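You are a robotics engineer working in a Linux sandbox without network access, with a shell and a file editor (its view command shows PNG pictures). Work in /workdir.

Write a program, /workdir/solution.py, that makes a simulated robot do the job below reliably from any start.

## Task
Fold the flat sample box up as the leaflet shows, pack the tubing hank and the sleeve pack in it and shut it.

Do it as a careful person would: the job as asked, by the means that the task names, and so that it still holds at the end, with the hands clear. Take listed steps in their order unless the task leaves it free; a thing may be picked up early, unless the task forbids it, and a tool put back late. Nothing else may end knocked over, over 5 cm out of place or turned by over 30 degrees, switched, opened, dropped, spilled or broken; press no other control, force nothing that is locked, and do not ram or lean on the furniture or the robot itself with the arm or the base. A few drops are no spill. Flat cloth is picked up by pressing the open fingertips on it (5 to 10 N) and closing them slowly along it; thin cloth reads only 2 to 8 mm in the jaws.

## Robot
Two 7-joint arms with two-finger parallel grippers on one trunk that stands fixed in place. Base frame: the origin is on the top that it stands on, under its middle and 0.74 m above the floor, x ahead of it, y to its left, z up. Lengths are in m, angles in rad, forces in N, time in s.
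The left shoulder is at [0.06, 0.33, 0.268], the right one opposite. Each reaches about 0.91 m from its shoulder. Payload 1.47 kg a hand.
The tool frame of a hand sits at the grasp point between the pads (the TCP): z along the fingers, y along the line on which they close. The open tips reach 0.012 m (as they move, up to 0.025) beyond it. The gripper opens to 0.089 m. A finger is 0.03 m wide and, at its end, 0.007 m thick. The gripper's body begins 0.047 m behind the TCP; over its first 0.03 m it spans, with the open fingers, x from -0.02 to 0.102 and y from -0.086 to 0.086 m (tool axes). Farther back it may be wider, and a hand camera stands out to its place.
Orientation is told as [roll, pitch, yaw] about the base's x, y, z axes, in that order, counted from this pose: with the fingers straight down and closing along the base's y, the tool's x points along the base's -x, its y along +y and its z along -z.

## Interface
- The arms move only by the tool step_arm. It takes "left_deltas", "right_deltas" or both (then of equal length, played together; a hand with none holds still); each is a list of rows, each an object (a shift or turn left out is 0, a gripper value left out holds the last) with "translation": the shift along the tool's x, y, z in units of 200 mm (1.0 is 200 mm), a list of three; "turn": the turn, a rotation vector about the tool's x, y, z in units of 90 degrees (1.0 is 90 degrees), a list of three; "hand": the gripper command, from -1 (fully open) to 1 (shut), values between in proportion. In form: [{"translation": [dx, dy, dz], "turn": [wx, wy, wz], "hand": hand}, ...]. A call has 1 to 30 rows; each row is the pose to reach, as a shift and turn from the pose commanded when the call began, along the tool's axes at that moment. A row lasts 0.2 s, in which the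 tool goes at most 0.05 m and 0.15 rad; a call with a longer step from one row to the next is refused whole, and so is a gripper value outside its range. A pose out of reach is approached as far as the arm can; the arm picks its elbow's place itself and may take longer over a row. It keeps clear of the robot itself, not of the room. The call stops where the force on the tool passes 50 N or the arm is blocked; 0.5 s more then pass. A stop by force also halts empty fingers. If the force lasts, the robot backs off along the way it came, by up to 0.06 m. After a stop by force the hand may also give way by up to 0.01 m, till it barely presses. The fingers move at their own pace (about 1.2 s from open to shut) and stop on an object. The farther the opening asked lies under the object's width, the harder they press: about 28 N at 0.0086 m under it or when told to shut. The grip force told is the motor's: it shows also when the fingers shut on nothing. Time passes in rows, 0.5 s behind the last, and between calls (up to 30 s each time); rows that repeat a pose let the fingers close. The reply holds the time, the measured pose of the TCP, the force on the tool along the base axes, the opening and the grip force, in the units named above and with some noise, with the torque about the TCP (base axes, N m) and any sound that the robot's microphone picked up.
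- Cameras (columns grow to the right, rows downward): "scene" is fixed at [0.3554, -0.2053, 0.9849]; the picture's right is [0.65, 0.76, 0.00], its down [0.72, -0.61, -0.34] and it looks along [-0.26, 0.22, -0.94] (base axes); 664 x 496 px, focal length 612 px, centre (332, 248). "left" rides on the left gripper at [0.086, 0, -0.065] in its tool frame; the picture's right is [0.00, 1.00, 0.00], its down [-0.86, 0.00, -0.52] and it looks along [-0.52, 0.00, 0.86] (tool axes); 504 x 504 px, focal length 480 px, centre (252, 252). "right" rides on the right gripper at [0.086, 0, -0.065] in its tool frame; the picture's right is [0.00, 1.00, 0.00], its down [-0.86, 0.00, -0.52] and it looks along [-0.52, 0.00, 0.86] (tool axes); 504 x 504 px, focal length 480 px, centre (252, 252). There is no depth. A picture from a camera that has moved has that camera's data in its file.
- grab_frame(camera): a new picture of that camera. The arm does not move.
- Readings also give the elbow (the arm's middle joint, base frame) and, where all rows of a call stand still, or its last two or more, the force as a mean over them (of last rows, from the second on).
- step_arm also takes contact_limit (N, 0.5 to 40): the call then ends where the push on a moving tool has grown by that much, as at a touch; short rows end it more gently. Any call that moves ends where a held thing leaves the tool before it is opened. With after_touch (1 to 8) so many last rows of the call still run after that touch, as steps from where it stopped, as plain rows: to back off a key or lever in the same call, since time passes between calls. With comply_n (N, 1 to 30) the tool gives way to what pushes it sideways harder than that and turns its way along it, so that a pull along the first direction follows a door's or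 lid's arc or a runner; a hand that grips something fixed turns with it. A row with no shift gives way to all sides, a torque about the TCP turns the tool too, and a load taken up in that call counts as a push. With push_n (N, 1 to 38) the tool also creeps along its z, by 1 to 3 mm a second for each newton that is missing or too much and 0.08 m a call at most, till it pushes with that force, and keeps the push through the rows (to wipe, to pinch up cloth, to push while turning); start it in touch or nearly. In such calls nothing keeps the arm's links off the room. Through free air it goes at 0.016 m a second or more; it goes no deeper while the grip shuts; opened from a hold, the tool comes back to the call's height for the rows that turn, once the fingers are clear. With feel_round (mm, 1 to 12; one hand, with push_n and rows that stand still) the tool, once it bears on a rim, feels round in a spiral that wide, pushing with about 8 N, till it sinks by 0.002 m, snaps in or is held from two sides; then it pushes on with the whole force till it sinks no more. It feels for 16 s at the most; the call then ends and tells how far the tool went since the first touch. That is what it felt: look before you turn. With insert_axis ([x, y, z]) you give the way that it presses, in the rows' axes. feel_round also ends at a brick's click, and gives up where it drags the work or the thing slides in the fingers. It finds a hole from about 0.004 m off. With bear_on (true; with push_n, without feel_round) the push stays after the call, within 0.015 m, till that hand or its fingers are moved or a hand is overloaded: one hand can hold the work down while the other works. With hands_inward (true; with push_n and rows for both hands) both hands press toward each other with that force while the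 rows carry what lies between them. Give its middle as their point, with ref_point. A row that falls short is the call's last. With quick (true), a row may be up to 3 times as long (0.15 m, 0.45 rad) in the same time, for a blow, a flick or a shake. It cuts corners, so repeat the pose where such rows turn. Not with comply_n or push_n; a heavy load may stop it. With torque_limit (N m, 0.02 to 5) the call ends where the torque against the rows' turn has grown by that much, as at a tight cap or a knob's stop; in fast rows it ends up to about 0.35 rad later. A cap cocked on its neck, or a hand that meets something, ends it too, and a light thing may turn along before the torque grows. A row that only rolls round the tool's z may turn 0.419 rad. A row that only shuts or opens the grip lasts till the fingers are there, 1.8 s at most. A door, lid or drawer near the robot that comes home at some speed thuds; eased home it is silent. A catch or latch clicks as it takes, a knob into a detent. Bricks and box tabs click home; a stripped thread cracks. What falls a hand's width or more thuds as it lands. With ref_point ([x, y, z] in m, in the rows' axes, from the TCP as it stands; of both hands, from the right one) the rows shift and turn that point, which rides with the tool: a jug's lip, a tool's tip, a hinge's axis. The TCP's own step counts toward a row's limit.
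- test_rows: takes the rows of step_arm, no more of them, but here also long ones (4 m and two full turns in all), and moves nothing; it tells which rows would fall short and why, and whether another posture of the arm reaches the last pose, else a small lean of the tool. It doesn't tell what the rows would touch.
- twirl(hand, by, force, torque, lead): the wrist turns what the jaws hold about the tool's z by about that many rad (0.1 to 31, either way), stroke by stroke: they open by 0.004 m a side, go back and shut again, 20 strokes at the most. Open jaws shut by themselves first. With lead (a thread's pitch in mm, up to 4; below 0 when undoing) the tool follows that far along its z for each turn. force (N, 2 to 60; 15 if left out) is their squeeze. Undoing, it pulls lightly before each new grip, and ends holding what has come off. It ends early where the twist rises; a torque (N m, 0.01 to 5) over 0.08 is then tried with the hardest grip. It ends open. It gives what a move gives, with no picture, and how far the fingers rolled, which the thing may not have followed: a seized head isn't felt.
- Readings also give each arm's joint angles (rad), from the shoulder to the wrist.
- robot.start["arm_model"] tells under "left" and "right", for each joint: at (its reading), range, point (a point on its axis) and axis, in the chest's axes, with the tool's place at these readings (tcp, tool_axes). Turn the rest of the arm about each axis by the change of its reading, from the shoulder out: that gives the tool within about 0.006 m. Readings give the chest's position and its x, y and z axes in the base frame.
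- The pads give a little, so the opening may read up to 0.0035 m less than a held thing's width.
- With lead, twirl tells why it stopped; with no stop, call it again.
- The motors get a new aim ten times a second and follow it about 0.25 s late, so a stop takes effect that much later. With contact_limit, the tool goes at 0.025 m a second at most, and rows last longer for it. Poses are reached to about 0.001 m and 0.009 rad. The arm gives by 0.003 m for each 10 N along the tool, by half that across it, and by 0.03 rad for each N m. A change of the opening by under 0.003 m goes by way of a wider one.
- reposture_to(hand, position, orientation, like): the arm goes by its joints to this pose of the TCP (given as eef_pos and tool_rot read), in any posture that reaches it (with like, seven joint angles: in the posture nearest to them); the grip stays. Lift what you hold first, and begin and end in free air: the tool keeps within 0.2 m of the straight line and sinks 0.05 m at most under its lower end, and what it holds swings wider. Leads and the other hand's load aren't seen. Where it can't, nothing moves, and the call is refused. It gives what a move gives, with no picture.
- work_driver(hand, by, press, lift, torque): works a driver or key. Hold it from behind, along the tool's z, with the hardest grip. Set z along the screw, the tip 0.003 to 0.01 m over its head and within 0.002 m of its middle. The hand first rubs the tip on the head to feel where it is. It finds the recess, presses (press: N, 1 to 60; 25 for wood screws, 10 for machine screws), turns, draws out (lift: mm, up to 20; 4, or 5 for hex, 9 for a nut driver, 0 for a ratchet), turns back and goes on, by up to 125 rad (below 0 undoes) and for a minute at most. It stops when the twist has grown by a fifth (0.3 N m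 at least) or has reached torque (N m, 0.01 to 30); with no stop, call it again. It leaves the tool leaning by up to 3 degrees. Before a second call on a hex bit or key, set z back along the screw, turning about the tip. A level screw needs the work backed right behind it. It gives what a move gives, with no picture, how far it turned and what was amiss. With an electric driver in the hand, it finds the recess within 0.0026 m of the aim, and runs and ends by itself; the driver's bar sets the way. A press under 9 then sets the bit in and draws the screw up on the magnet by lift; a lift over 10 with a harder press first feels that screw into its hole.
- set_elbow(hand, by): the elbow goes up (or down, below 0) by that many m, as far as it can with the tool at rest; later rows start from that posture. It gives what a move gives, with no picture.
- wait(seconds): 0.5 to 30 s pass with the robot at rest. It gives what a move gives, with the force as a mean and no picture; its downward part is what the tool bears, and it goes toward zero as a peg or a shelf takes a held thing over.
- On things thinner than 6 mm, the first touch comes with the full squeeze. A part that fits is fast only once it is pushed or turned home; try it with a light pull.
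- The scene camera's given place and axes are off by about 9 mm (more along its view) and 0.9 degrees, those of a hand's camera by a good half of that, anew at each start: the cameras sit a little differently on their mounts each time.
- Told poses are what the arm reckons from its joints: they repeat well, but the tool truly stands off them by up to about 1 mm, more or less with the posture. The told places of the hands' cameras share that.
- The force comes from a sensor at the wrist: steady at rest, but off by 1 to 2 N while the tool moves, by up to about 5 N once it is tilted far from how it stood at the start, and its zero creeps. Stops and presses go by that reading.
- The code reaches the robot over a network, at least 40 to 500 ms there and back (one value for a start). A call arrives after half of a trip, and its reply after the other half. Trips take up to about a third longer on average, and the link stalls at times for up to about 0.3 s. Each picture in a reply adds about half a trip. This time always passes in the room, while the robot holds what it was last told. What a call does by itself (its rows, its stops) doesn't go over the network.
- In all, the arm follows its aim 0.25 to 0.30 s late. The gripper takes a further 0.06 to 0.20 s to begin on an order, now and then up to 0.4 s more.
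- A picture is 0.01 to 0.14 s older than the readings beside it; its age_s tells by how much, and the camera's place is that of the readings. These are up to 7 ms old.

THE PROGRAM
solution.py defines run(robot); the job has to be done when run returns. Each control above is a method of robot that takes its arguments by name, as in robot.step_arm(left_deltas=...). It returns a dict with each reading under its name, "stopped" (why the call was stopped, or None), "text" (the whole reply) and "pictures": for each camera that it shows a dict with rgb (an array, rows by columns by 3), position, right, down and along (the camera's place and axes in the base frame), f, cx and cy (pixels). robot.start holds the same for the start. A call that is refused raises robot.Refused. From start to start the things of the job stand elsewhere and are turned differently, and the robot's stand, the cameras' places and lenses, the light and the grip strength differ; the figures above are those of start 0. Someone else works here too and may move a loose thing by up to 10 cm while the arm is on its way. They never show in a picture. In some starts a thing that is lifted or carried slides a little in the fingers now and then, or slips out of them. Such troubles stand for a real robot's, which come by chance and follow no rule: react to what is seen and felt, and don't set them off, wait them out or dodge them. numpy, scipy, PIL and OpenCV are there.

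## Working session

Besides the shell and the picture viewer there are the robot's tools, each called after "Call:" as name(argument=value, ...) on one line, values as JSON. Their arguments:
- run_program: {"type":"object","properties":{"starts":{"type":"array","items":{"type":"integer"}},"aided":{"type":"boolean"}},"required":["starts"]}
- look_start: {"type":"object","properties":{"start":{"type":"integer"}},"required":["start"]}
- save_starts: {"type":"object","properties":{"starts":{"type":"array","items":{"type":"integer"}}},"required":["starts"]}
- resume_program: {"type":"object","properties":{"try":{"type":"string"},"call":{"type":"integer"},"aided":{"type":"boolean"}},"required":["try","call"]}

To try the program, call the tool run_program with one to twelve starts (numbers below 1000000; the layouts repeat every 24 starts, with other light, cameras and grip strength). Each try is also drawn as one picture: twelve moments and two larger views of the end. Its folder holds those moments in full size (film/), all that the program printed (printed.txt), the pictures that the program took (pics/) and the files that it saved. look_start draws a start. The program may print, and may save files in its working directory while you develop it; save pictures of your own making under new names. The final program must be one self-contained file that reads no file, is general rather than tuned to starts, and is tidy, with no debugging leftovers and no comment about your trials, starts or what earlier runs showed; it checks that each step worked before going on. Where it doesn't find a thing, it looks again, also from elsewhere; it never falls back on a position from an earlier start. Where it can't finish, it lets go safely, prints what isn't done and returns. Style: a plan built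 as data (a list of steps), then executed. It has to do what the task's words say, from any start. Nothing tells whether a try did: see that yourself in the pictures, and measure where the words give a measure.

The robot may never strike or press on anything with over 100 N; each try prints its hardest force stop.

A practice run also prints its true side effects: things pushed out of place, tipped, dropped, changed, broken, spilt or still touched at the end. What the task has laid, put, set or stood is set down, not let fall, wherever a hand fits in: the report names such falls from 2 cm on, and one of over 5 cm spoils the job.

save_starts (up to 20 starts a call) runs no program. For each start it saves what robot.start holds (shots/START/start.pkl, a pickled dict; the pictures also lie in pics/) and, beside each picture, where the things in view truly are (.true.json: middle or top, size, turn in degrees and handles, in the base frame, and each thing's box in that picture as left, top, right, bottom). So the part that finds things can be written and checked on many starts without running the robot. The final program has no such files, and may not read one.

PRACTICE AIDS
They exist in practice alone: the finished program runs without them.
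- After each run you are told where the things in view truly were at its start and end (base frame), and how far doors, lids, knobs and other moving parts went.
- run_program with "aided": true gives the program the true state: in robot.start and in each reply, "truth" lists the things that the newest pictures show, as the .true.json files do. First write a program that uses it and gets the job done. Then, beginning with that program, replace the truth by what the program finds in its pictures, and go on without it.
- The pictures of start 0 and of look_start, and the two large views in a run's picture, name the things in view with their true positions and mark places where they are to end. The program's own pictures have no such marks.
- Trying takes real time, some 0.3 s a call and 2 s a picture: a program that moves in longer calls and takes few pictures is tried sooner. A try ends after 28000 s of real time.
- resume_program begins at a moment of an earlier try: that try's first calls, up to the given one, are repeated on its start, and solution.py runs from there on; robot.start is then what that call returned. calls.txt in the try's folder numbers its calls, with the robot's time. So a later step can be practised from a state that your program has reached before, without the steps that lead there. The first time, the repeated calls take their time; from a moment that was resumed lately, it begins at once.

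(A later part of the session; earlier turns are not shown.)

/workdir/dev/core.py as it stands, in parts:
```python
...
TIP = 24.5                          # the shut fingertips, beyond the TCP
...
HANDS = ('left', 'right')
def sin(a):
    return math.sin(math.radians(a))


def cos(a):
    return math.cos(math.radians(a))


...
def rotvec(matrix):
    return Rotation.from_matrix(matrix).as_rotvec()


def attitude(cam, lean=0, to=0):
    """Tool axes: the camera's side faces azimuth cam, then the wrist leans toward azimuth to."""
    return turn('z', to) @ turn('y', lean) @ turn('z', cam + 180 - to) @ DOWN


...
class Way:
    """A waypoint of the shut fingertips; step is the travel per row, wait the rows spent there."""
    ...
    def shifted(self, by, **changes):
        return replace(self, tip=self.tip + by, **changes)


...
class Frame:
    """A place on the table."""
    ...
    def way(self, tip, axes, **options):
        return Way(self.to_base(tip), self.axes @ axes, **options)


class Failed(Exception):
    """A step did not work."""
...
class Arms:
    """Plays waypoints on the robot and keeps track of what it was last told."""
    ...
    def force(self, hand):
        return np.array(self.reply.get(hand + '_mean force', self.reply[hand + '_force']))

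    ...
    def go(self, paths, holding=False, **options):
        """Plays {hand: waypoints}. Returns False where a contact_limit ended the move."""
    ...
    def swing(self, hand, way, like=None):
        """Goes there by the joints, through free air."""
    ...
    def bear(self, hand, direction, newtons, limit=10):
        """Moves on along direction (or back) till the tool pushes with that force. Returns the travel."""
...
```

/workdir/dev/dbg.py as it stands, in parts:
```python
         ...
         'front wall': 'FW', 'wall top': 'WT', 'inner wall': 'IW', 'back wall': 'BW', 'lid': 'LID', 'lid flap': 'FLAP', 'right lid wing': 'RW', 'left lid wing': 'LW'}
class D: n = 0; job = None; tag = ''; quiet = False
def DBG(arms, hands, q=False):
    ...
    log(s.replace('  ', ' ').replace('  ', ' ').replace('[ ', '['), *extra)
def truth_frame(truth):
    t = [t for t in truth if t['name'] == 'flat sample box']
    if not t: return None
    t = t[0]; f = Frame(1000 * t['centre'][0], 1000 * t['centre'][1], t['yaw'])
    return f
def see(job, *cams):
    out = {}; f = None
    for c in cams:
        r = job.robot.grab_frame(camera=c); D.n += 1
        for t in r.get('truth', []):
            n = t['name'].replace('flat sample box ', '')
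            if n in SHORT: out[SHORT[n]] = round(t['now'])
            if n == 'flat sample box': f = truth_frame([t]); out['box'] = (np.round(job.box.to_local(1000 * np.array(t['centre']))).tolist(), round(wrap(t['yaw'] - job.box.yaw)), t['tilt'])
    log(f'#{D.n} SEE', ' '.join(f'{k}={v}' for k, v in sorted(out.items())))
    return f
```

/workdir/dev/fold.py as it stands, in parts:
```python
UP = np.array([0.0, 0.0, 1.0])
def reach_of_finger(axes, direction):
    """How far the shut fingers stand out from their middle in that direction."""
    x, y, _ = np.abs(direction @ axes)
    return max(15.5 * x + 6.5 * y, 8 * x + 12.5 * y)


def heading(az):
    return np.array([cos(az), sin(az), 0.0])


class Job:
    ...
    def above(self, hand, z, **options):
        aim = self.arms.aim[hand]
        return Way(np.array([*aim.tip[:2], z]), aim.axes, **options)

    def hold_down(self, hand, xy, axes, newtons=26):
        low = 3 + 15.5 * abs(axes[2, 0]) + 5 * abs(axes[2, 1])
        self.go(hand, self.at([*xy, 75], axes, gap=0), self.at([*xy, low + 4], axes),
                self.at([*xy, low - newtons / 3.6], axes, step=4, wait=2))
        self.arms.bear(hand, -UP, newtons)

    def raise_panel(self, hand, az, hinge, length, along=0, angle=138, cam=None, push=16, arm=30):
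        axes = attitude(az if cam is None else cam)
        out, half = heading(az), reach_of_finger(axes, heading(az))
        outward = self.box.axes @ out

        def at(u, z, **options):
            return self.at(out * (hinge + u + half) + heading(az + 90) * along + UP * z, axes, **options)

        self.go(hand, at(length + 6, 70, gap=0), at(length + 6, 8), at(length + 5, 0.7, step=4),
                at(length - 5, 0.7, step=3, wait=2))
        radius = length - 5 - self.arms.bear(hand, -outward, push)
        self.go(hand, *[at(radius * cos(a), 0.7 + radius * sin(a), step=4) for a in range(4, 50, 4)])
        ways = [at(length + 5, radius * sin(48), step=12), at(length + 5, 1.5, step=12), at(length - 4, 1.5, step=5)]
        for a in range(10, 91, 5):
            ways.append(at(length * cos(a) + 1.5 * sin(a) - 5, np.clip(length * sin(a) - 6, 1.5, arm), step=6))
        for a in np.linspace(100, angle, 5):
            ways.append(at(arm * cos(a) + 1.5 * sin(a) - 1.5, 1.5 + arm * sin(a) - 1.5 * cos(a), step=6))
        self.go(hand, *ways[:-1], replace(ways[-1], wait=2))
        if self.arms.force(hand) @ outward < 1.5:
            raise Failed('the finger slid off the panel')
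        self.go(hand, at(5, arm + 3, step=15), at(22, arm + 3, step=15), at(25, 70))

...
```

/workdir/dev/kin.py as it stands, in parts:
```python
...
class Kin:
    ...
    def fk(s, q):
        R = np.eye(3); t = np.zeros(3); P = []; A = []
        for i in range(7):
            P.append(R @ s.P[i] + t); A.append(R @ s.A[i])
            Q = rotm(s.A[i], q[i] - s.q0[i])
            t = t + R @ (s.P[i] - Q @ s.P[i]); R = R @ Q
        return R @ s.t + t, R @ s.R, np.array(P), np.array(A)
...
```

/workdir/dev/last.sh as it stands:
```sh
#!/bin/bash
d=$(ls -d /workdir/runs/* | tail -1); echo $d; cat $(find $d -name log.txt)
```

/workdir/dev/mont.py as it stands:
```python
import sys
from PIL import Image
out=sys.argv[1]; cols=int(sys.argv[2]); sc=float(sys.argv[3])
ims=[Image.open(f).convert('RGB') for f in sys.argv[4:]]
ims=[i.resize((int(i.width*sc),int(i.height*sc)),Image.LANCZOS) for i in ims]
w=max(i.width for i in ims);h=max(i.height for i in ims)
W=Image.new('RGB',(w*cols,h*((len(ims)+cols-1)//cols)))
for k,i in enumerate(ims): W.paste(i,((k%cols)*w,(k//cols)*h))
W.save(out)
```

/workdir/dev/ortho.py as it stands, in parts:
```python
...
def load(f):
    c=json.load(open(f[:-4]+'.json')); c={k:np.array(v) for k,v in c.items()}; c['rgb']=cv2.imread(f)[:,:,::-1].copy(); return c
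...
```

```bash
cd /workdir
cat > dev/model.py <<'EOF'


# ---------------------------------------------------------------- the box

def mirrored(half):
    return half + [(-x, y) for x, y in reversed(half)]


def blank_panels():
    """name: (parent, a point of the crease, the way the panel runs from it, outline), all as the blank lies flat.

    The box's x runs along the front wall, its y from the front wall to the lid, from the middle of the floor."""
    panels = {
        'floor': (None, None, None, mirrored([(81.5, -64), (81.5, 64)])),
        'front wall': ('floor', (0, -64), (0, -1), mirrored([(83, -64), (83, -103.2)])),
        'wall top': ('front wall', (0, -103.2), (0, -1), mirrored([(83, -103.2), (83, -110.1)])),
        'inner wall': ('wall top', (0, -110.1), (0, -1), mirrored([(79, -110.1), (76, -146.5)])),
        'back wall': ('floor', (0, 64), (0, 1), mirrored([(81.5, 64), (81.5, 103)])),
        'lid': ('back wall', (0, 103), (0, 1), mirrored([(77, 103), (77, 221)])),
        'flap': ('lid', (0, 221), (0, 1), mirrored([(70, 221), (70, 239), (60, 251.5)])),
    }
    for s, side in ((1, 'right'), (-1, 'left')):
        def flip(points):
            return [(s * x, y) for x, y in points]
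        panels[side + ' side'] = ('floor', (s * 81.5, 0), (s, 0),
                                  flip([(81.5, -60.7), (120.5, -60.7), (120.5, 60.7), (81.5, 60.7)]))
        panels[side + ' front ear'] = (side + ' side', (0, -60.7), (0, -1),
                                       flip([(84, -60.7), (119.5, -60.7), (119.5, -90), (108.5, -110), (84, -110)]))
        panels[side + ' back ear'] = (side + ' side', (0, 60.7), (0, 1),
                                      flip([(84, 60.7), (119.5, 60.7), (119.5, 86), (108.5, 105.5), (84, 105.5)]))
        panels[side + ' wing'] = ('lid', (s * 77, 0), (s, 0),
                                  flip([(77, 109), (90, 114), (101, 126), (107, 143), (107, 202), (77, 213)]))
    return panels


PANELS = blank_panels()


def panel_pose(name, angles):
    """The turn and shift that take a panel from the flat blank to its place, given the creases' angles."""
    parent, point, runs, _ = PANELS[name]
    if parent is None:
        return np.eye(3), np.zeros(3)
    axes, shift = panel_pose(parent, angles)
    pivot = np.array([*point, 1.5])
    fold = Rotation.from_rotvec(np.cross([*runs, 0], [0, 0, 1]) * math.radians(angles.get(name, 0))).as_matrix()
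    return axes @ fold, shift + axes @ (pivot - fold @ pivot)


def on_panel(name, angles, points):
    axes, shift = panel_pose(name, angles)
    return np.asarray(points, float) @ axes.T + shift
EOF
cat > dev/chk.py <<'EOF'
"""offline clearance + IK checks"""
import sys, pickle; sys.path.insert(0, '/workdir/dev')
exec(open('/workdir/dev/core.py').read()); exec(open('/workdir/dev/model.py').read())
from kin import Kin
np.set_printoptions(precision=1, suppress=True)
def tip_len(gap):
    s = (gap / 2 - 44.46 + 35.465) / 55
    return 55 * math.sqrt(1 - s * s) + 59.098 + 61.5 - 149.8
def hand_boxes(gap=0):
    g = gap / 2; d = tip_len(0) - tip_len(gap); B = []
    for s in (1, -1):
        def y(a, b): return sorted((s * a, s * b))
        B += [('pad', (-15.5, 15.5), y(g, g + 6.5), (d, d + 40)), ('stem', (-8, 8), y(g, g + 12.5), (d + 8, d + 40))]
        for k in range(4): B.append(('widen', (-10, 10), y(g + 4 * k, g + 12.5 + 4.4 * (k + .5)), (d + 40 + 4.5 * k, d + 44.5 + 4.5 * k)))
        B.append(('knuckle', (-17, 17), y(0, 52 + g * .77), (58 + d, 100)))
    B += [('body', (-20, 20), (-53, 53), (68, 102)), ('body2', (-37, 37), (-53, 53), (100, 175)), ('cam', (35, 102), (-22, 22), (84, 125)),
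          ('blackbox', (-58, -35), (-20, 20), (100, 147)), ('wrist', (-45, 45), (-45, 45), (175, 300))]
    return [(n, np.array([x[0], yy[0], -h[1]]), np.array([x[1], yy[1], -h[0]])) for n, x, yy, h in B]
def hand_points(way, gap=0):
    P = []; N = []
    for n, lo, hi in hand_boxes(gap):
        ax = [np.linspace(lo[i], hi[i], max(2, int((hi[i] - lo[i]) / 5) + 1)) for i in range(3)]
        G = np.stack(np.meshgrid(*ax, indexing='ij'), -1).reshape(-1, 3)
        G = G[((G == lo) | (G == hi)).any(1)]; P.append(G); N += [n] * len(G)
    return np.concatenate(P) @ way.axes.T + way.tip, np.array(N)
def poly_dist(P, poly):
    A = np.array(poly, float); Bv = np.roll(A, -1, 0) - A
    D = P[:, None] - A; t = np.clip((D * Bv).sum(-1) / (Bv * Bv).sum(-1), 0, 1)
    d = np.linalg.norm(D - t[..., None] * Bv, axis=-1).min(1)
    c = Bv[:, 0] * D[..., 1] - Bv[:, 1] * D[..., 0]
    return np.where((c >= 0).all(1) | (c <= 0).all(1), 0, d)
def vs_box(way, angles, gap=0, thr=10):
    P, N = hand_points(way, gap); out = {}
    for name in PANELS:
        R, t = panel_pose(name, angles); L = (P - t) @ R
        d = np.hypot(poly_dist(L[:, :2], PANELS[name][3]), np.maximum(np.abs(L[:, 2] - 1.5) - 1.5, 0))
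        if d.min() < thr: out[name] = f'{d.min():.1f}{N[d.argmin()]}'
    if P[:, 2].min() < thr: out['table'] = f'{P[:, 2].min():.1f}{N[P[:, 2].argmin()]}'
    return out
def vs_hand(a, b, ga=0, gb=0):
    P, N = hand_points(a, ga); L = (P - b.tip) @ b.axes; best = (1e9,)
    for n, lo, hi in hand_boxes(gb):
        d = np.linalg.norm(np.maximum(np.maximum(lo - L, L - hi), 0), axis=1)
        best = min(best, (round(float(d.min()), 1), str(N[d.argmin()]), n))
    return best
START = pickle.load(open('/workdir/shots/0/start.pkl', 'rb')); KIN = {h: Kin(START, h) for h in HANDS}
def ik(h, way, q=None, iters=200, null=0.05):
    k = KIN[h]; p = (way.tip - TIP * way.axes[:, 2]) / 1000; mid = k.lim.mean(1); half = (k.lim[:, 1] - k.lim[:, 0]) / 2
    seeds = [q] if q is not None else [np.array([a, -0.7, b, 2.4, 0, 1.3, c]) for a in (-.5, .8) for b in (0, .8) for c in (-2, 0, 2)]
    best = None
    for q in seeds:
        q = np.array(q, float)
        for it in range(iters):
            t, R, P, A = k.fk(q); e = np.r_[p - t, 0.3 * rotvec(way.axes @ R.T)]
            J = np.r_[np.cross(A, t - P).T, 0.3 * A.T]; Ji = J.T @ np.linalg.inv(J @ J.T + 1e-4 * np.eye(6))
            dq = Ji @ e + (np.eye(7) - Ji @ J) @ (-((q - mid) / half) ** 7) * (null if it < iters - 10 else 0)
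            q = np.clip(q + dq * min(1, 0.3 / (np.abs(dq).max() + 1e-9)), k.lim[:, 0], k.lim[:, 1])
        m = np.degrees(np.minimum(q - k.lim[:, 0], k.lim[:, 1] - q)); ok = np.linalg.norm(e) < 1e-3
        if best is None or (ok, m.min()) > best[0]: best = ((ok, m.min()), q, int(m.argmin()) + 1, P[3])
    return best
def W(tip, *att): return Way(np.array(tip, float), attitude(*att))
def reach(h, box, way):
    (ok, m), q, j, el = ik(h, box.way(way.tip, way.axes), iters=60)
    return f"{'ok' if ok else 'NO'} margin {m:.0f} j{j} q{np.round(np.degrees(q)).astype(int)}"
EOF
cat > /tmp/t.py <<'EOF'
exec(open('/workdir/dev/chk.py').read())
ang={n:70 for n in PANELS if 'side' in n or 'ear' in n}
for w in (W([30,0,4],-90,30,0),W([10,0,4],-90,20,0),W([0,0,4],-90,25,0),W([10,0,6],0,25,0),W([20,0,6],0,20,0),W([20,0,6],-20,20,0)):
    print(w.tip, vs_box(w,ang), vs_hand(w,W([-76,0,22],195)),vs_hand(w,W([-55,60,15],-90)), vs_hand(w,W([-55,60,15],195)), reach('left',Frame(225,0,90),w))
EOF
python3 /tmp/t.py
```

```text
[30.  0.  4.] {'floor': '0.0pad', 'right side': '0.3knuckle', 'table': '0.7pad'} (44.8, 'body', 'blackbox') (28.1, 'knuckle', 'body') (33.3, 'body', 'body2') ok margin 21 j4 q[116  -1 -55 160 114  15 -50]
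[10.  0.  4.] {'floor': '0.0pad', 'table': '1.8pad'} (10.7, 'body', 'blackbox') (0.0, 'body2', 'body2') (0.7, 'body2', 'body2') ok margin 24 j4 q[128   5 -59 157  83  11 -11]
[0. 0. 4.] {'floor': '0.0pad', 'table': '1.3pad'} (10.4, 'body2', 'blackbox') (0.0, 'body2', 'body2') (0.5, 'body2', 'body2') ok margin 29 j4 q[  2  11  66 152 106   0 -41]
[10.  0.  6.] {'floor': '0.0pad', 'table': '-0.6pad'} (14.5, 'blackbox', 'blackbox') (3.4, 'blackbox', 'body2') (5.5, 'blackbox', 'body2') ok margin 25 j4 q[ 11   4  56 156 101   6  57]
[20.  0.  6.] {'floor': '0.0pad', 'table': '0.7pad'} (14.7, 'blackbox', 'blackbox') (3.4, 'blackbox', 'body2') (5.5, 'blackbox', 'body2') ok margin 23 j4 q[-23 -32  92 158  94  37  77]
[20.  0.  6.] {'floor': '0.0pad', 'table': '0.3pad'} (12.4, 'blackbox', 'blackbox') (5.9, 'blackbox', 'body2') (7.6, 'blackbox', 'body2') ok margin 27 j7 q[  89   16  -51  152  -97  -28 -148]
```

```bash
cd /workdir; cat > dev/x3.py <<'EOF'
HAND = {1: 'left', -1: 'right'}
def lift_front(j, hand, cam):
    axes = attitude(cam); out = heading(-90); half = reach_of_finger(axes, out); outward = j.box.axes @ out; L = 82.5
    at = lambda u, z, **o: j.at(out * (64 + u + half) + UP * z, axes, **o)
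    j.go(hand, at(L + 8, 70, gap=0), at(L + 8, 8), at(L + 7, 0.7, step=4), at(L - 3, 0.7, step=3, wait=2))
    r = L - 3 - j.arms.bear(hand, -outward, 8)
    j.go(hand, *[at(r * cos(a) - a / 15, 0.7 + r * sin(a), step=5) for a in range(3, 37, 3)]); see(j, hand)
    ways = [at(L + 6, r * sin(36), step=15), at(L + 6, 2, step=15)]
    for a in range(10, 91, 8): ways.append(at(L * cos(a) + 1.5 * sin(a) - 4, np.clip(L * sin(a) - 10, 2, 62), step=12))
    j.go(hand, *ways[:-1], replace(ways[-1], wait=2)); see(j, hand)
    j.go(hand, at(65, 62, step=20), at(70, 90))
def straddle(j, y, z, lean, gap=30, x=0, cam=0, **o):
    e = np.array([0, cos(lean), sin(lean)])
    return j.at(np.array([x, y, z]) - gap / 2 * e, attitude(cam, lean, -90), gap=gap, **o)
def run(robot):
    j = Job(robot); j.box = truth_frame(robot.start['truth']); a = j.arms; A = attitude
    j.go('left', j.above('left', 80), j.at([140, 0, 80], A(-15)))
    j.hold_down('right', (-20, 5), A(195, 22, 180), 22)
    h = reach_of_finger(A(-15), heading(0))
    j.go('left', j.at([135, 0, 28], A(-15)), j.at([83 + h + 5, 0, 28], A(-15), step=8, wait=3))
    j.go('left', j.at([83 + h - 1, 0, 28], A(-15), step=3, wait=3)); see(j, 'left')
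    j.go('left', j.at([125, 0, 28], A(-15), step=10), j.at([125, 0, 80], A(-15)), j.at([0, -170, 80], A(-75))); see(j, 'left')
    lift_front(j, 'left', -75); see(j, 'left')
    S = lambda *p, **o: straddle(j, *p, **o)
    ways = [S(-160, 90, 30), S(-160, 42, 30)]
    for f in range(40, 91, 10): ways.append(S(-64 - 70 * cos(f) - 1.5 * sin(f) - 6, 1.5 + 70 * sin(f) - 3, 30, step=12))
    j.go('left', *ways); see(j, 'left')
    j.go('left', S(-58, 67, 30, step=6), S(-46, 61, 30, step=6), S(-38, 52, 28, step=6), S(-35.5, 45, 25, step=5, wait=2)); see(j, 'left')
    j.go('left', S(-35.5, 32, 15, step=4, wait=2)); see(j, 'left')
EOF
cat dev/core.py dev/model.py dev/fold.py dev/dbg.py dev/x3.py > solution.py
```

```text
(no output)
```

Call:
resume_program(try="runs/025_start3", call=37, aided=true)

```text
start 3: the program ran to its end; ended at 143 s after 22 calls; force stops 0; side effects: flat box is still touched; flat box inner is still touched; picture: runs/026_start3/film.png
truly, at the start (base frame, m): flat sample box middle [0.197, -0.048, 0.002], turned 94.0 degrees; tubing hank middle [0.203, -0.279, 0.009], turned -18.0 degrees; flat sample box inside top [0.195, -0.048, 0.003], turned 94.0 degrees; sleeve pack middle [0.032, 0.187, 0.013], turned 43.0 degrees; flat sample box right front ear middle [0.276, 0.058, 0.002], turned to -0.0 degrees (shut 90.0, open 0.0); flat sample box inner wall middle [0.326, -0.04, 0.002], turned to 0.0 degrees (shut 90.0, open 0.0); flat sample box wall top middle [0.304, -0.041, 0.002], turned to -0.0 degrees (shut 90.0, open 0.0); flat sample box front wall middle [0.281, -0.043, 0.002], turned to -0.0 degrees (shut 90.0, open 0.0); flat sample box right side middle [0.191, 0.053, 0.002], turned to 0.0 degrees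 (shut 90.0, open 0.0); flat sample box left front ear middle [0.288, -0.144, 0.002], turned to -0.0 degrees (shut 90.0, open 0.0); flat sample box right back ear middle [0.108, 0.047, 0.002], turned to 0.0 degrees (shut 90.0, open 0.0); flat sample box left side middle [0.203, -0.149, 0.002], turned to 0.0 degrees (shut 90.0, open 0.0); flat sample box back wall middle [0.113, -0.053, 0.002], turned to -0.0 degrees (shut 90.0, open 0.0); flat sample box left back ear middle [0.121, -0.154, 0.002], turned to 0.0 degrees (shut 90.0, open 0.0)
truly, at the end (base frame, m): flat sample box middle [0.224, -0.004, 0.002], turned 90.0 degrees; tubing hank middle [0.203, -0.279, 0.009], turned -18.0 degrees; flat sample box inside top [0.222, -0.004, 0.003], turned 90.0 degrees; sleeve pack middle [0.032, 0.187, 0.013], turned 43.0 degrees; flat sample box wall top middle [0.287, -0.004, 0.044], turned to 13.2 degrees (shut 90.0, open 0.0); flat sample box inner wall middle [0.278, -0.004, 0.065], turned to 12.3 degrees (shut 90.0, open 0.0); flat sample box front wall middle [0.288, -0.004, 0.021], turned to 90.0 degrees (shut 90.0, open 0.0); flat sample box left side middle [0.224, -0.094, 0.02], turned to 66.4 degrees (shut 90.0, open 0.0); flat sample box right front ear middle [0.283, 0.064, 0.029], turned to 92.7 degrees (shut 90.0, open 0.0); flat sample box back wall middle [0.14, -0.005, 0.002], turned to 0.1 degrees (shut 90.0, open 0.0); flat sample box right back ear middle [0.155, 0.065, 0.028], turned to 71.2 degrees (shut 90.0, open 0.0); flat sample box right side middle [0.223, 0.085, 0.019], turned to 66.0 degrees (shut 90.0, open 0.0); flat sample box lid middle [0.061, -0.006, 0.002], turned to -0.1 degrees (shut 90.0, open 0.0); flat sample box right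 lid wing middle [0.058, 0.086, 0.002], turned to 0.0 degrees (shut 90.0, open 0.0); flat sample box lid flap middle [-0.013, -0.006, 0.002], turned to -0.0 degrees (shut 90.0, open 0.0); leaflet middle [-0.202, -0.062, 0.133], turned 96.0 degrees
truly, parts that move: flat sample box right front ear turns from 90 (shut) to 0 (open) degrees: -0 at the start, -0 to 104.1 on the way, 92.7 at the end; flat sample box inner wall turns from 90 (shut) to 0 (open) degrees: 0 at the start, 0 to 12.3 on the way, 12.3 at the end; flat sample box wall top turns from 90 (shut) to 0 (open) degrees: -0 at the start, -0 to 13.5 on the way, 13.2 at the end; flat sample box front wall turns from 90 (shut) to 0 (open) degrees: -0 at the start, -0 to 95.9 on the way, 90 at the end; flat sample box right side turns from 90 (shut) to 0 (open) degrees: 0 at the start, 0 to 134.1 on the way, 66 at the end; flat sample box left front ear turns from 90 (shut) to 0 (open) degrees: -0 at the start, -9.6 to 104.3 on the way, 92.5 at the end; flat sample box right back ear turns from 90 (shut) to 0 (open) degrees: 0 at the start, -0.1 to 72 on the way, 71.2 at the end; flat sample box left side turns from 90 (shut) to 0 (open) degrees: 0 at the start, -0.1 to 138.9 on the way, 66.4 at the end
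```

```bash
cd /workdir; sh dev/last.sh
```

```text
/workdir/runs/026_start3
#1 101s | l [141.4 -0.1 73.1] e[1.4 -0.1 -6.9] F[0. 0. -0.5] g0.0
#2 106s | r [-20.3 4.1 7.9] e[-0.3 -0.9 4.9] F[-5.8 5.3 25.9] g0.0
#3 107s | r [-20.1 4.1 8. ] e[-0.1 -0.9 3.8] F[-4.2 3.9 20.1] g0.0
#4 110s | l [104.9 1.4 21.5] e[0.2 1.4 -6.5] F[1. 0. 0.] g0.0
#5 111s | l [99. 1.1 21.8] e[0.3 1.1 -6.2] F[1.8 0.6 -0.1] g0.0
#6 SEE BW=0 FW=0 IW=0 LBE=69 LFE=69 LID=0 LS=69 RBE=71 RFE=71 RS=91 RW=0 WT=0 box=([1.0, 0.0, 2.0], 0, 0)
#7 115s | l [-0.4 -168.8 73.1] e[-0.4 1.2 -6.9] F[0.5 0.2 -0.9] g0.0
#8 SEE BW=0 FW=0 IW=0 LBE=69 LFE=69 LID=0 LS=69 LW=0 RBE=71 RFE=71 RS=72 WT=0 box=([1.0, 0.0, 2.0], 0, 0)
#9 118s | l [-0.7 -162.5 -4.6] e[-0.7 -2.3 -5.3] F[0. -6. -0.2] g0.0
#10 120s | l [-0.6 -162.3 -4.2] e[-0.6 -2.8 -4.9] F[0.1 -7.1 -0.6] g0.0
#11 123s | l [-0.8 -144.9 42.9] e[-0.8 -2.9 -4.1] F[-0.2 -7. 2. ] g0.0
#12 SEE BW=0 FW=25 IW=12 LBE=69 LFE=69 LID=0 LS=69 LW=0 RBE=71 RFE=71 RS=72 WT=14 box=([1.0, 0.0, 2.0], 1, 0)
#13 128s | l [-0. -76.9 56.1] e[-0. 1.3 -5.9] F[-1.1 -2.7 0.9] g0.0
#14 SEE BW=0 FW=92 IW=4 LBE=69 LFE=95 LID=0 LS=67 LW=0 RBE=71 RFE=95 RS=67 WT=4 box=([1.0, 0.0, 2.0], 1, 0)
#15 130s | l [-0. -148.7 83.4] e[-0. 2. -6.6] F[0. -0.4 -0.7] g0.0
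#16 SEE BW=0 FW=46 IW=1 LBE=69 LFE=69 LID=0 LS=67 LW=0 RBE=71 RFE=71 RS=67 WT=1 box=([1.0, 0.0, 2.0], 1, 0)
#17 136s | l [0.2 -83. 54.8] e[0.2 1.4 -6.2] F[-0.6 -0.6 0.2] g29.5
#18 SEE BW=0 FW=90 IW=3 LBE=69 LFE=90 LID=0 LS=66 LW=0 RBE=71 RFE=90 RS=66 WT=4 box=([2.0, 0.0, 2.0], 1, 0)
#19 140s | l [-1.1 -53.2 38.2] e[-1.1 -4.1 -0.5] F[0.3 -8.5 11.3] g34.5
#20 SEE BW=0 FW=96 IW=5 LBE=69 LFE=104 LID=0 LS=66 LW=0 RBE=71 RFE=104 RS=66 WT=6 box=([1.0, 0.0, 2.0], 1, 0)
#21 142s | l [-1.6 -57.8 32.1] e[-1.6 -7.9 4. ] F[4.7 -10.7 20.8] g36.5
#22 SEE BW=0 FW=90 IW=12 LBE=69 LFE=92 LID=0 LS=66 LW=0 RBE=71 RFE=93 RS=66 WT=13 box=([1.0, 1.0, 2.0], 1, 0)
```

```bash
cd /workdir; ls runs/026_start3/pics runs/026_start3/film; python3 dev/mont.py pics/a.png 3 1.0 $(ls runs/026_start3/pics/*left.png | tail -6)
```

```text
runs/026_start3/film:
00_0s.png
01_12s.png
02_24s.png
03_31s.png
04_44s.png
05_59s.png
06_70s.png
07_91s.png
08_105s.png
09_111s.png
10_128s.png
11_143s.png

runs/026_start3/pics:
052_right.json
052_right.png
060_left.json
060_left.png
062_left.json
062_left.png
067_left.json
067_left.png
070_left.json
070_left.png
072_left.json
072_left.png
075_left.json
075_left.png
077_left.json
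077_left.png
079_left.json
079_left.png
```

View /workdir/pics/a.png

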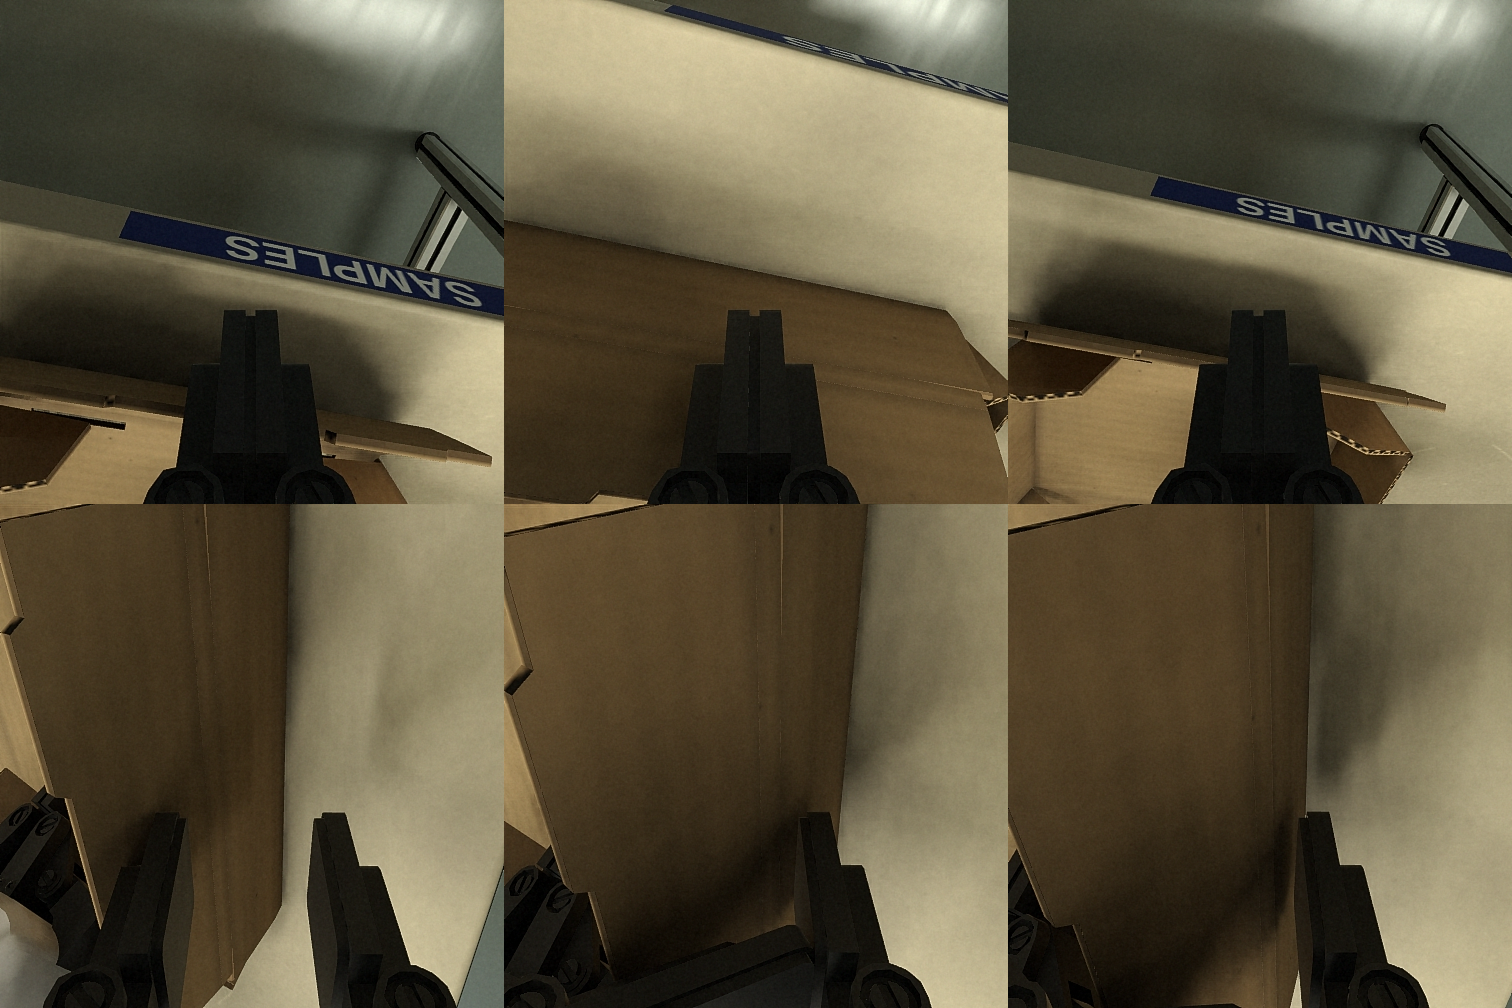

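```bash
cd /workdir
for r in 017 018 019; do echo $r; grep -h -E "SEE|F \[" $(find runs/${r}_start3 -name log.txt) | cut -c1-150 | sed -e "s/'box[^)]*)[^)]*),//" | grep -E "SEE" | grep -o -E "'(RS|RFE)': -?[0-9]+" | tr '\n' ' '; echo; done; cat runs/026_start3/calls.txt | sed -n '35,62p' | tr '\n' ';'
```

```text
017
'RS': 0 'RFE': 0 'RS': 0 'RFE': 0 'RS': 0 'RFE': 0 'RS': 0 'RFE': 0 'RS': 0 'RFE': 0 'RS': 0 'RFE': 0 'RS': 0 'RFE': 0 'RS': 0 'RFE': 0 'RS': 0 'RFE': 0 'RS': 0 'RFE': 0 'RS': 0 'RFE': 0 'RS': 0 'RFE': 0 'RS': 0 'RFE': 0 'RS': 0 'RFE': 0 'RS': 0 'RFE': 0 'RS': 0 'RFE': 0 
018
'RS': 0 'RFE': 0 'RS': 0 'RFE': 0 'RS': 0 'RFE': 0 'RS': 0 'RFE': 0 'RS': 0 'RFE': 0 'RS': 0 'RFE': 0 'RS': 0 'RFE': 0 'RS': 0 'RFE': 0 'RS': 0 'RFE': 0 'RS': 0 'RFE': 0 'RS': 0 'RFE': 0 
019
'RS': 0 'RFE': 0 'RS': 0 'RFE': 0 'RS': 0 'RFE': 0 'RS': 0 'RFE': 0 'RS': 0 'RFE': 0 'RS': 0 'RFE': 0 'RS': 0 'RFE': 0 'RS': 0 'RFE': 0 'RS': 0 'RFE': 0 'RS': 0 'RFE': 0 'RS': 0 'RFE': 0 'RS': 0 'RFE': 0 'RS': 0 'RFE': 0 
35 96.3 s step_arm;36 97.7 s step_arm;37 97.9 s grab_frame;38 101.3 s step_arm;39 105.5 s step_arm;40 106.9 s step_arm;41 109.5 s step_arm;42 111.3 s step_arm;43 111.5 s grab_frame;44 115.1 s step_arm;45 115.3 s grab_frame;46 118.4 s step_arm;47 119.8 s step_arm;48 123.0 s step_arm;49 123.3 s grab_frame;50 127.8 s step_arm;51 128.1 s grab_frame;52 130.0 s step_arm;53 130.2 s grab_frame;54 136.1 s step_arm;55 136.3 s grab_frame;56 139.7 s step_arm;57 139.9 s grab_frame;58 142.4 s step_arm;59 142.6 s grab_frame;
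```

```bash
cd /workdir; for r in 017 018 019; do echo $r; cat $(find runs/${r}_start3 -name log.txt) | grep -E "SEE" | grep -o -E "'(LS|LFE)': -?[0-9]+" | tr -d "'" | tr '\n' ' '; echo; done; tail -22 $(find runs/019_start3 -name log.txt) | grep -v SEE | cut -c1-110
```

```text
017
LS: 36 LFE: 0 LS: 30 LFE: 0 LS: 15 LFE: 0 LS: 15 LFE: 0 LS: 15 LFE: 0 LS: 15 LFE: 0 LS: 15 LFE: 0 LS: 15 LFE: 0 LS: 15 LFE: 0 LS: 15 LFE: 0 LS: 15 LFE: 0 LS: 15 LFE: 0 LS: 15 LFE: 0 LS: 15 LFE: 0 LS: 15 LFE: 0 LS: 15 LFE: 0 
018
LS: 58 LFE: 0 LS: 27 LFE: 0 LS: 90 LFE: 0 LS: 46 LFE: 0 LS: 105 LFE: 0 LS: 56 LFE: 0 LS: 121 LFE: 0 LS: 65 LFE: 0 LS: 135 LFE: -1 LS: 75 LFE: -1 LS: 75 LFE: -1 
019
LS: 134 LFE: -1 LS: 77 LFE: -1 LS: 134 LFE: -1 LS: 80 LFE: -1 LS: 144 LFE: -22 LS: 83 LFE: -8 LS: 159 LFE: -71 LS: 89 LFE: -35 LS: 162 LFE: -79 LS: 94 LFE: -41 LS: 162 LFE: -79 LS: 97 LFE: -45 LS: 97 LFE: -45 
#6  r tip [-76.8   0.4  23.7] err [ 0.1  0.4 -0.1] 0.005 F [-2.6  0.   1. ] gap 0.0
#8  r tip [-111.1    0.4   28.2] err [-0.1  0.4  0.1] 0.003 F [-0.1  0.1 -0.2] gap 0.0
#10  r tip [-73.6   0.3  19.7] err [-1.9  0.3  1.9] 0.008 F [-10.7   1.9  11.9] gap 0.0
#12  r tip [-108.7    0.1   29.2] err [0.  0.1 0. ] 0.004 F [ 0.1 -0.1  0. ] gap 0.0
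#14  r tip [-70.1   0.1  13.9] err [-1.7  0.1  3.2] 0.008 F [-16.5   5.4  24.8] gap 0.0
#16  r tip [-110.7    0.1   27.5] err [ 0.4  0.1 -0.6] 0.004 F [-0.2  0.2  0. ] gap 0.0
#18  r tip [-68.8  -0.2  11.5] err [-1.7 -0.2  7.5] 0.007 F [-20.6   9.1  36. ] gap 0.0
#20  r tip [-109.1    0.6   28.6] err [ 0.5  0.6 -0.2] 0.003 F [-0.1  0.1  0. ] gap 0.0
#22  r tip [-68.9   0.1  11.4] err [-1.8  0.1  7.4] 0.009 F [-21.1   9.6  36.8] gap 0.0
#24  r tip [-109.1    0.    28.5] err [ 0.5  0.  -0.3] 0.003 F [0.2 0.3 0.1] gap 0.0
```

```bash
cd /workdir; cat > dev/x3.py <<'EOF'
HAND = {1: 'left', -1: 'right'}
def lift_front(j, hand, cam, x=0):
    axes = attitude(cam); out = heading(-90); half = reach_of_finger(axes, out); outward = j.box.axes @ out; L = 82.5
    at = lambda u, z, **o: j.at(out * (64 + u + half) + UP * z + [x, 0, 0], axes, **o)
    j.go(hand, at(L + 8, 70, gap=0), at(L + 8, 8), at(L + 7, 0.7, step=4), at(L - 4, 0.7, step=3, wait=2))
    r = L - 4 - j.arms.bear(hand, -outward, 8)
    ways = [at(r * cos(a) - a / 15, 0.7 + r * sin(a), step=6) for a in range(4, 37, 4)]
    ways += [at(L + 6, r * sin(36), step=15), at(L + 6, 2, step=25)]
    for a in range(10, 91, 10): ways.append(at(L * cos(a) + 1.5 * sin(a) - 4, np.clip(L * sin(a) - 10, 2, 72), step=16))
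    j.go(hand, *ways)
    return at
def straddle(j, y, z, lean, gap=30, x=0, cam=0, **o):
    e = np.array([0, cos(lean), sin(lean)])
    return j.at(np.array([x, y, z]) - gap / 2 * e, attitude(cam, lean, -90), gap=gap, **o)
def run(robot):
    j = Job(robot); j.box = truth_frame(robot.start['truth']); a = j.arms; A = attitude
    a.aim['left'] = a.aim['left'].shifted(-6.1 * UP)
    j.go('left', j.above('left', 80), j.at([140, -60, 80], A(-75)))
    j.hold_down('right', (-20, 25), A(195, 25, 160), 22)
    at = lift_front(j, 'left', -75, 10)
    for t in (30, 60, 90, 110):
        C = np.array([-57 + 30 * sin(t) - 1.5 * cos(t) - 7 * (1 - t / 90), 41 + 7 * (1 - t / 90) + 30 * cos(t) + 1.5 * sin(t)])
        j.go('left', j.at([10, C[0] - 16, C[1]], A(-75), step=5, wait=2)); see(j, 'left')
    j.go('left', j.above('left', 100), j.at([10, -120, 110], A(-75))); see(j, 'left')
EOF
cat dev/core.py dev/model.py dev/fold.py dev/dbg.py dev/x3.py > solution.py
```

```text
(no output)
```

Call:
resume_program(try="runs/025_start3", call=37, aided=true)

```text
start 3: the program ran to its end; ended at 127 s after 15 calls; force stops 0; side effects: flat box is still touched; picture: runs/027_start3/film.png
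truly, at the start (base frame, m): flat sample box middle [0.197, -0.048, 0.002], turned 94.0 degrees; tubing hank middle [0.203, -0.279, 0.009], turned -18.0 degrees; flat sample box inside top [0.195, -0.048, 0.003], turned 94.0 degrees; sleeve pack middle [0.032, 0.187, 0.013], turned 43.0 degrees; flat sample box right front ear middle [0.276, 0.058, 0.002], turned to -0.0 degrees (shut 90.0, open 0.0); flat sample box inner wall middle [0.326, -0.04, 0.002], turned to 0.0 degrees (shut 90.0, open 0.0); flat sample box wall top middle [0.304, -0.041, 0.002], turned to -0.0 degrees (shut 90.0, open 0.0); flat sample box front wall middle [0.281, -0.043, 0.002], turned to -0.0 degrees (shut 90.0, open 0.0); flat sample box right side middle [0.191, 0.053, 0.002], turned to 0.0 degrees (shut 90.0, open 0.0); flat sample box left front ear middle [0.288, -0.144, 0.002], turned to -0.0 degrees (shut 90.0, open 0.0); flat sample box right back ear middle [0.108, 0.047, 0.002], turned to 0.0 degrees (shut 90.0, open 0.0); flat sample box left side middle [0.203, -0.149, 0.002], turned to 0.0 degrees (shut 90.0, open 0.0); flat sample box back wall middle [0.113, -0.053, 0.002], turned to -0.0 degrees (shut 90.0, open 0.0); flat sample box left back ear middle [0.121, -0.154, 0.002], turned to 0.0 degrees (shut 90.0, open 0.0)
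truly, at the end (base frame, m): flat sample box middle [0.225, -0.004, 0.001], turned 90.0 degrees; tubing hank middle [0.203, -0.279, 0.009], turned -18.0 degrees; flat sample box inside top [0.223, -0.004, 0.003], turned 90.0 degrees; sleeve pack middle [0.032, 0.187, 0.013], turned 43.0 degrees; flat sample box left side middle [0.225, -0.092, 0.02], turned to 69.3 degrees (shut 90.0, open 0.0); flat sample box back wall middle [0.141, -0.003, 0.002], turned to 0.2 degrees (shut 90.0, open 0.0); flat sample box left front ear middle [0.294, -0.072, 0.028], turned to 69.0 degrees (shut 90.0, open 0.0); flat sample box right back ear middle [0.158, 0.071, 0.029], turned to 71.3 degrees (shut 90.0, open 0.0); flat sample box front wall middle [0.309, -0.005, 0.002], turned to 0.5 degrees (shut 90.0, open 0.0); flat sample box right side middle [0.226, 0.088, 0.018], turned to 56.5 degrees (shut 90.0, open 0.0); flat sample box right front ear middle [0.294, 0.069, 0.03], turned to 71.2 degrees (shut 90.0, open 0.0); flat sample box inner wall middle [0.354, -0.005, 0.002], turned to -0.1 degrees (shut 90.0, open 0.0); flat sample box wall top middle [0.332, -0.005, 0.002], turned to -0.2 degrees (shut 90.0, open 0.0); flat sample box lid middle [0.063, -0.003, 0.002], turned to -0.0 degrees (shut 90.0, open 0.0); flat sample box right lid wing middle [0.061, 0.089, 0.002], turned to 0.0 degrees (shut 90.0, open 0.0); flat sample box lid flap middle [-0.011, -0.002, 0.002], turned to -0.0 degrees (shut 90.0, open 0.0)
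truly, parts that move: flat sample box right front ear turns from 90 (shut) to 0 (open) degrees: -0 at the start, -0 to 71.3 on the way, 71.2 at the end; flat sample box inner wall turns from 90 (shut) to 0 (open) degrees: 0 at the start, -0.1 to 0.2 on the way, -0.1 at the end; flat sample box wall top turns from 90 (shut) to 0 (open) degrees: -0 at the start, -0.2 to 0.4 on the way, -0.2 at the end; flat sample box front wall turns from 90 (shut) to 0 (open) degrees: -0 at the start, -0 to 1 on the way, 0.5 at the end; flat sample box right side turns from 90 (shut) to 0 (open) degrees: 0 at the start, 0 to 56.5 on the way, 56.5 at the end; flat sample box left front ear turns from 90 (shut) to 0 (open) degrees: -0 at the start, -0 to 69 on the way, 69 at the end; flat sample box right back ear turns from 90 (shut) to 0 (open) degrees: 0 at the start, 0 to 71.3 on the way, 71.3 at the end; flat sample box left side turns from 90 (shut) to 0 (open) degrees: 0 at the start, 0 to 69.3 on the way, 69.3 at the end
```

```bash
cd /workdir; sh dev/last.sh
```

```text
/workdir/runs/027_start3
#1 100s | l [140.4 -59.5 78.7] e[0.4 0.5 -1.3] F[-0.1 0.2 -0.7] g0.0
#2 105s | r [-18.9 23.9 7.6] e[1.1 -1.1 4.2] F[-3.4 3.6 21.4] g0.0
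#3 109s | l [9. -162.2 1.6] e[-1. -3. 0.9] F[0.7 -6.6 -0.4] g0.0
#4 111s | l [9.1 -162.  2.1] e[-0.9 -3.3 1.4] F[0.6 -7.2 -0. ] g0.0
#5 116s | l [10.7 -76.7 72. ] e[0.7 1.4 0. ] F[-0.4 -0. -0.3] g0.0
#6 118s | l [10.1 -62.5 72. ] e[0.1 1.5 -0.4] F[-0. 0. -0.4] g0.0
#7 SEE BW=0 FW=0 IW=0 LBE=69 LFE=69 LID=0 LS=69 LW=0 RBE=71 RFE=71 RS=56 WT=0 box=([1.0, 0.0, 1.0], 1, 0)
#8 120s | l [10.6 -48.8 60. ] e[0.6 1.3 0.4] F[0.1 0.4 -0.4] g0.0
#9 SEE BW=0 FW=0 IW=0 LBE=69 LFE=69 LID=0 LS=69 LW=0 RBE=71 RFE=71 RS=56 WT=0 box=([1.0, 0.0, 1.0], 1, 0)
#10 122s | l [10.3 -41.2 42.8] e[0.3 1.8 0.3] F[-0. 0.1 -0.5] g0.0
#11 SEE BW=0 FW=0 IW=0 LBE=69 LFE=69 LID=0 LS=69 LW=0 RBE=71 RFE=71 RS=56 WT=0 box=([1.0, 0.0, 1.0], 1, 0)
#12 125s | l [10.2 -40.5 31.2] e[0.2 2.3 0.6] F[-0.2 0.1 -0.6] g0.0
#13 SEE BW=0 FW=0 IW=0 LBE=69 LFE=69 LID=0 LS=69 LW=0 RBE=71 RFE=71 RS=56 WT=0 box=([1.0, 0.0, 1.0], 1, 0)
#14 127s | l [10.5 -118.9 110. ] e[0.5 1.1 0. ] F[0.2 -0.1 -0.2] g0.0
#15 SEE BW=0 FW=0 IW=0 LBE=69 LFE=69 LID=0 LS=69 LW=0 RBE=71 RFE=71 RS=56 WT=0 box=([1.0, 0.0, 1.0], 1, 0)
```

```bash
cd /workdir; python3 - <<'EOF'
s=open('dev/dbg.py').read()
s=s.replace("class D: n = 0;","STATE = open('state.txt', 'w')\nclass D: n = 0;")
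s=s.replace("def truth_frame(","""def keep(job):
    f = job.box or Frame()
    print(repr((D.n, [float(f.x), float(f.y), float(f.yaw)], {h: (w.tip.tolist(), w.axes.tolist()) for h, w in job.arms.aim.items()})), file=STATE, flush=True)
def resume(robot):
    j = Job(robot); n, f, aims = RESUME; D.n = n; j.box = Frame(*f)
    if aims: j.arms.aim = {h: Way(np.array(t), np.array(R)) for h, (t, R) in aims.items()}
    return j
def truth_frame(""")
s=s.replace("*extra)\n","*extra); keep(D.job)\n").replace("    return f\n    \n","")
s=s.replace("sorted(out.items())))\n","sorted(out.items()))); keep(job)\n")
open('dev/dbg.py','w').write(s)
EOF
cat > dev/mk.sh <<'EOF'
#!/bin/bash
# mk.sh experiment.py [run call]
cd /workdir
{ cat dev/core.py dev/model.py dev/fold.py dev/dbg.py
if [ -n "$2" ]; then echo "RESUME = $(grep "^($3, " $(find runs/$2* -name state.txt) | tail -1)"; fi
cat $1; } > solution.py
python3 -m py_compile solution.py; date
EOF
sed -i 's/at(length + 5, 0.7, step=4)/at(length + 5, -0.3, step=4)/; s/at(length - 5, 0.7, step=3, wait=2)/at(length - 5, -0.3, step=3, wait=2)/; s/0.7 + radius \* sin(a)/radius * sin(a)/' dev/fold.py
python3 - <<'EOF'
s=open('/workdir/dev/x3.py').read()
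s=s.replace("at(L + 7, 0.7, step=4), at(L - 4, 0.7,","at(L + 7, -0.5, step=4), at(L - 4, -0.5,").replace("0.7 + r * sin(a)","-0.5 + r * sin(a)")
s=s.replace("""    a.aim['left'] = a.aim['left'].shifted(-6.1 * UP)
    j.go('left', j.above('left', 80), j.at([140, -60, 80], A(-75)))
    j.hold_down('right', (-20, 25), A(195, 25, 160), 22)
""","""    D.n = 37
    j.go('left', j.above('left', 80)); a.swing('left', j.at([140, 0, 80], A(-15)))
    j.hold_down('right', (-20, 15), A(195, 25, 170), 22)
    h = reach_of_finger(A(-15), heading(0))
    j.go('left', j.at([135, 0, 28], A(-15)), j.at([80 + h, 0, 28], A(-15), step=10, wait=1), j.at([125, 0, 28], A(-15), step=20), j.at([125, 0, 80], A(-15)), j.at([10, -170, 80], A(-75))); see(j, 'left')
""")
s=s.replace("    j.go(hand, *ways)\n","    j.go(hand, *ways[:-1], replace(ways[-1], wait=2))\n    if j.arms.force(hand) @ outward < 0.8: raise Failed('slid')\n")
open('/workdir/dev/x3.py','w').write(s)
EOF
sh dev/mk.sh dev/x3.py
```

```text
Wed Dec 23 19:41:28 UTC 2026
```

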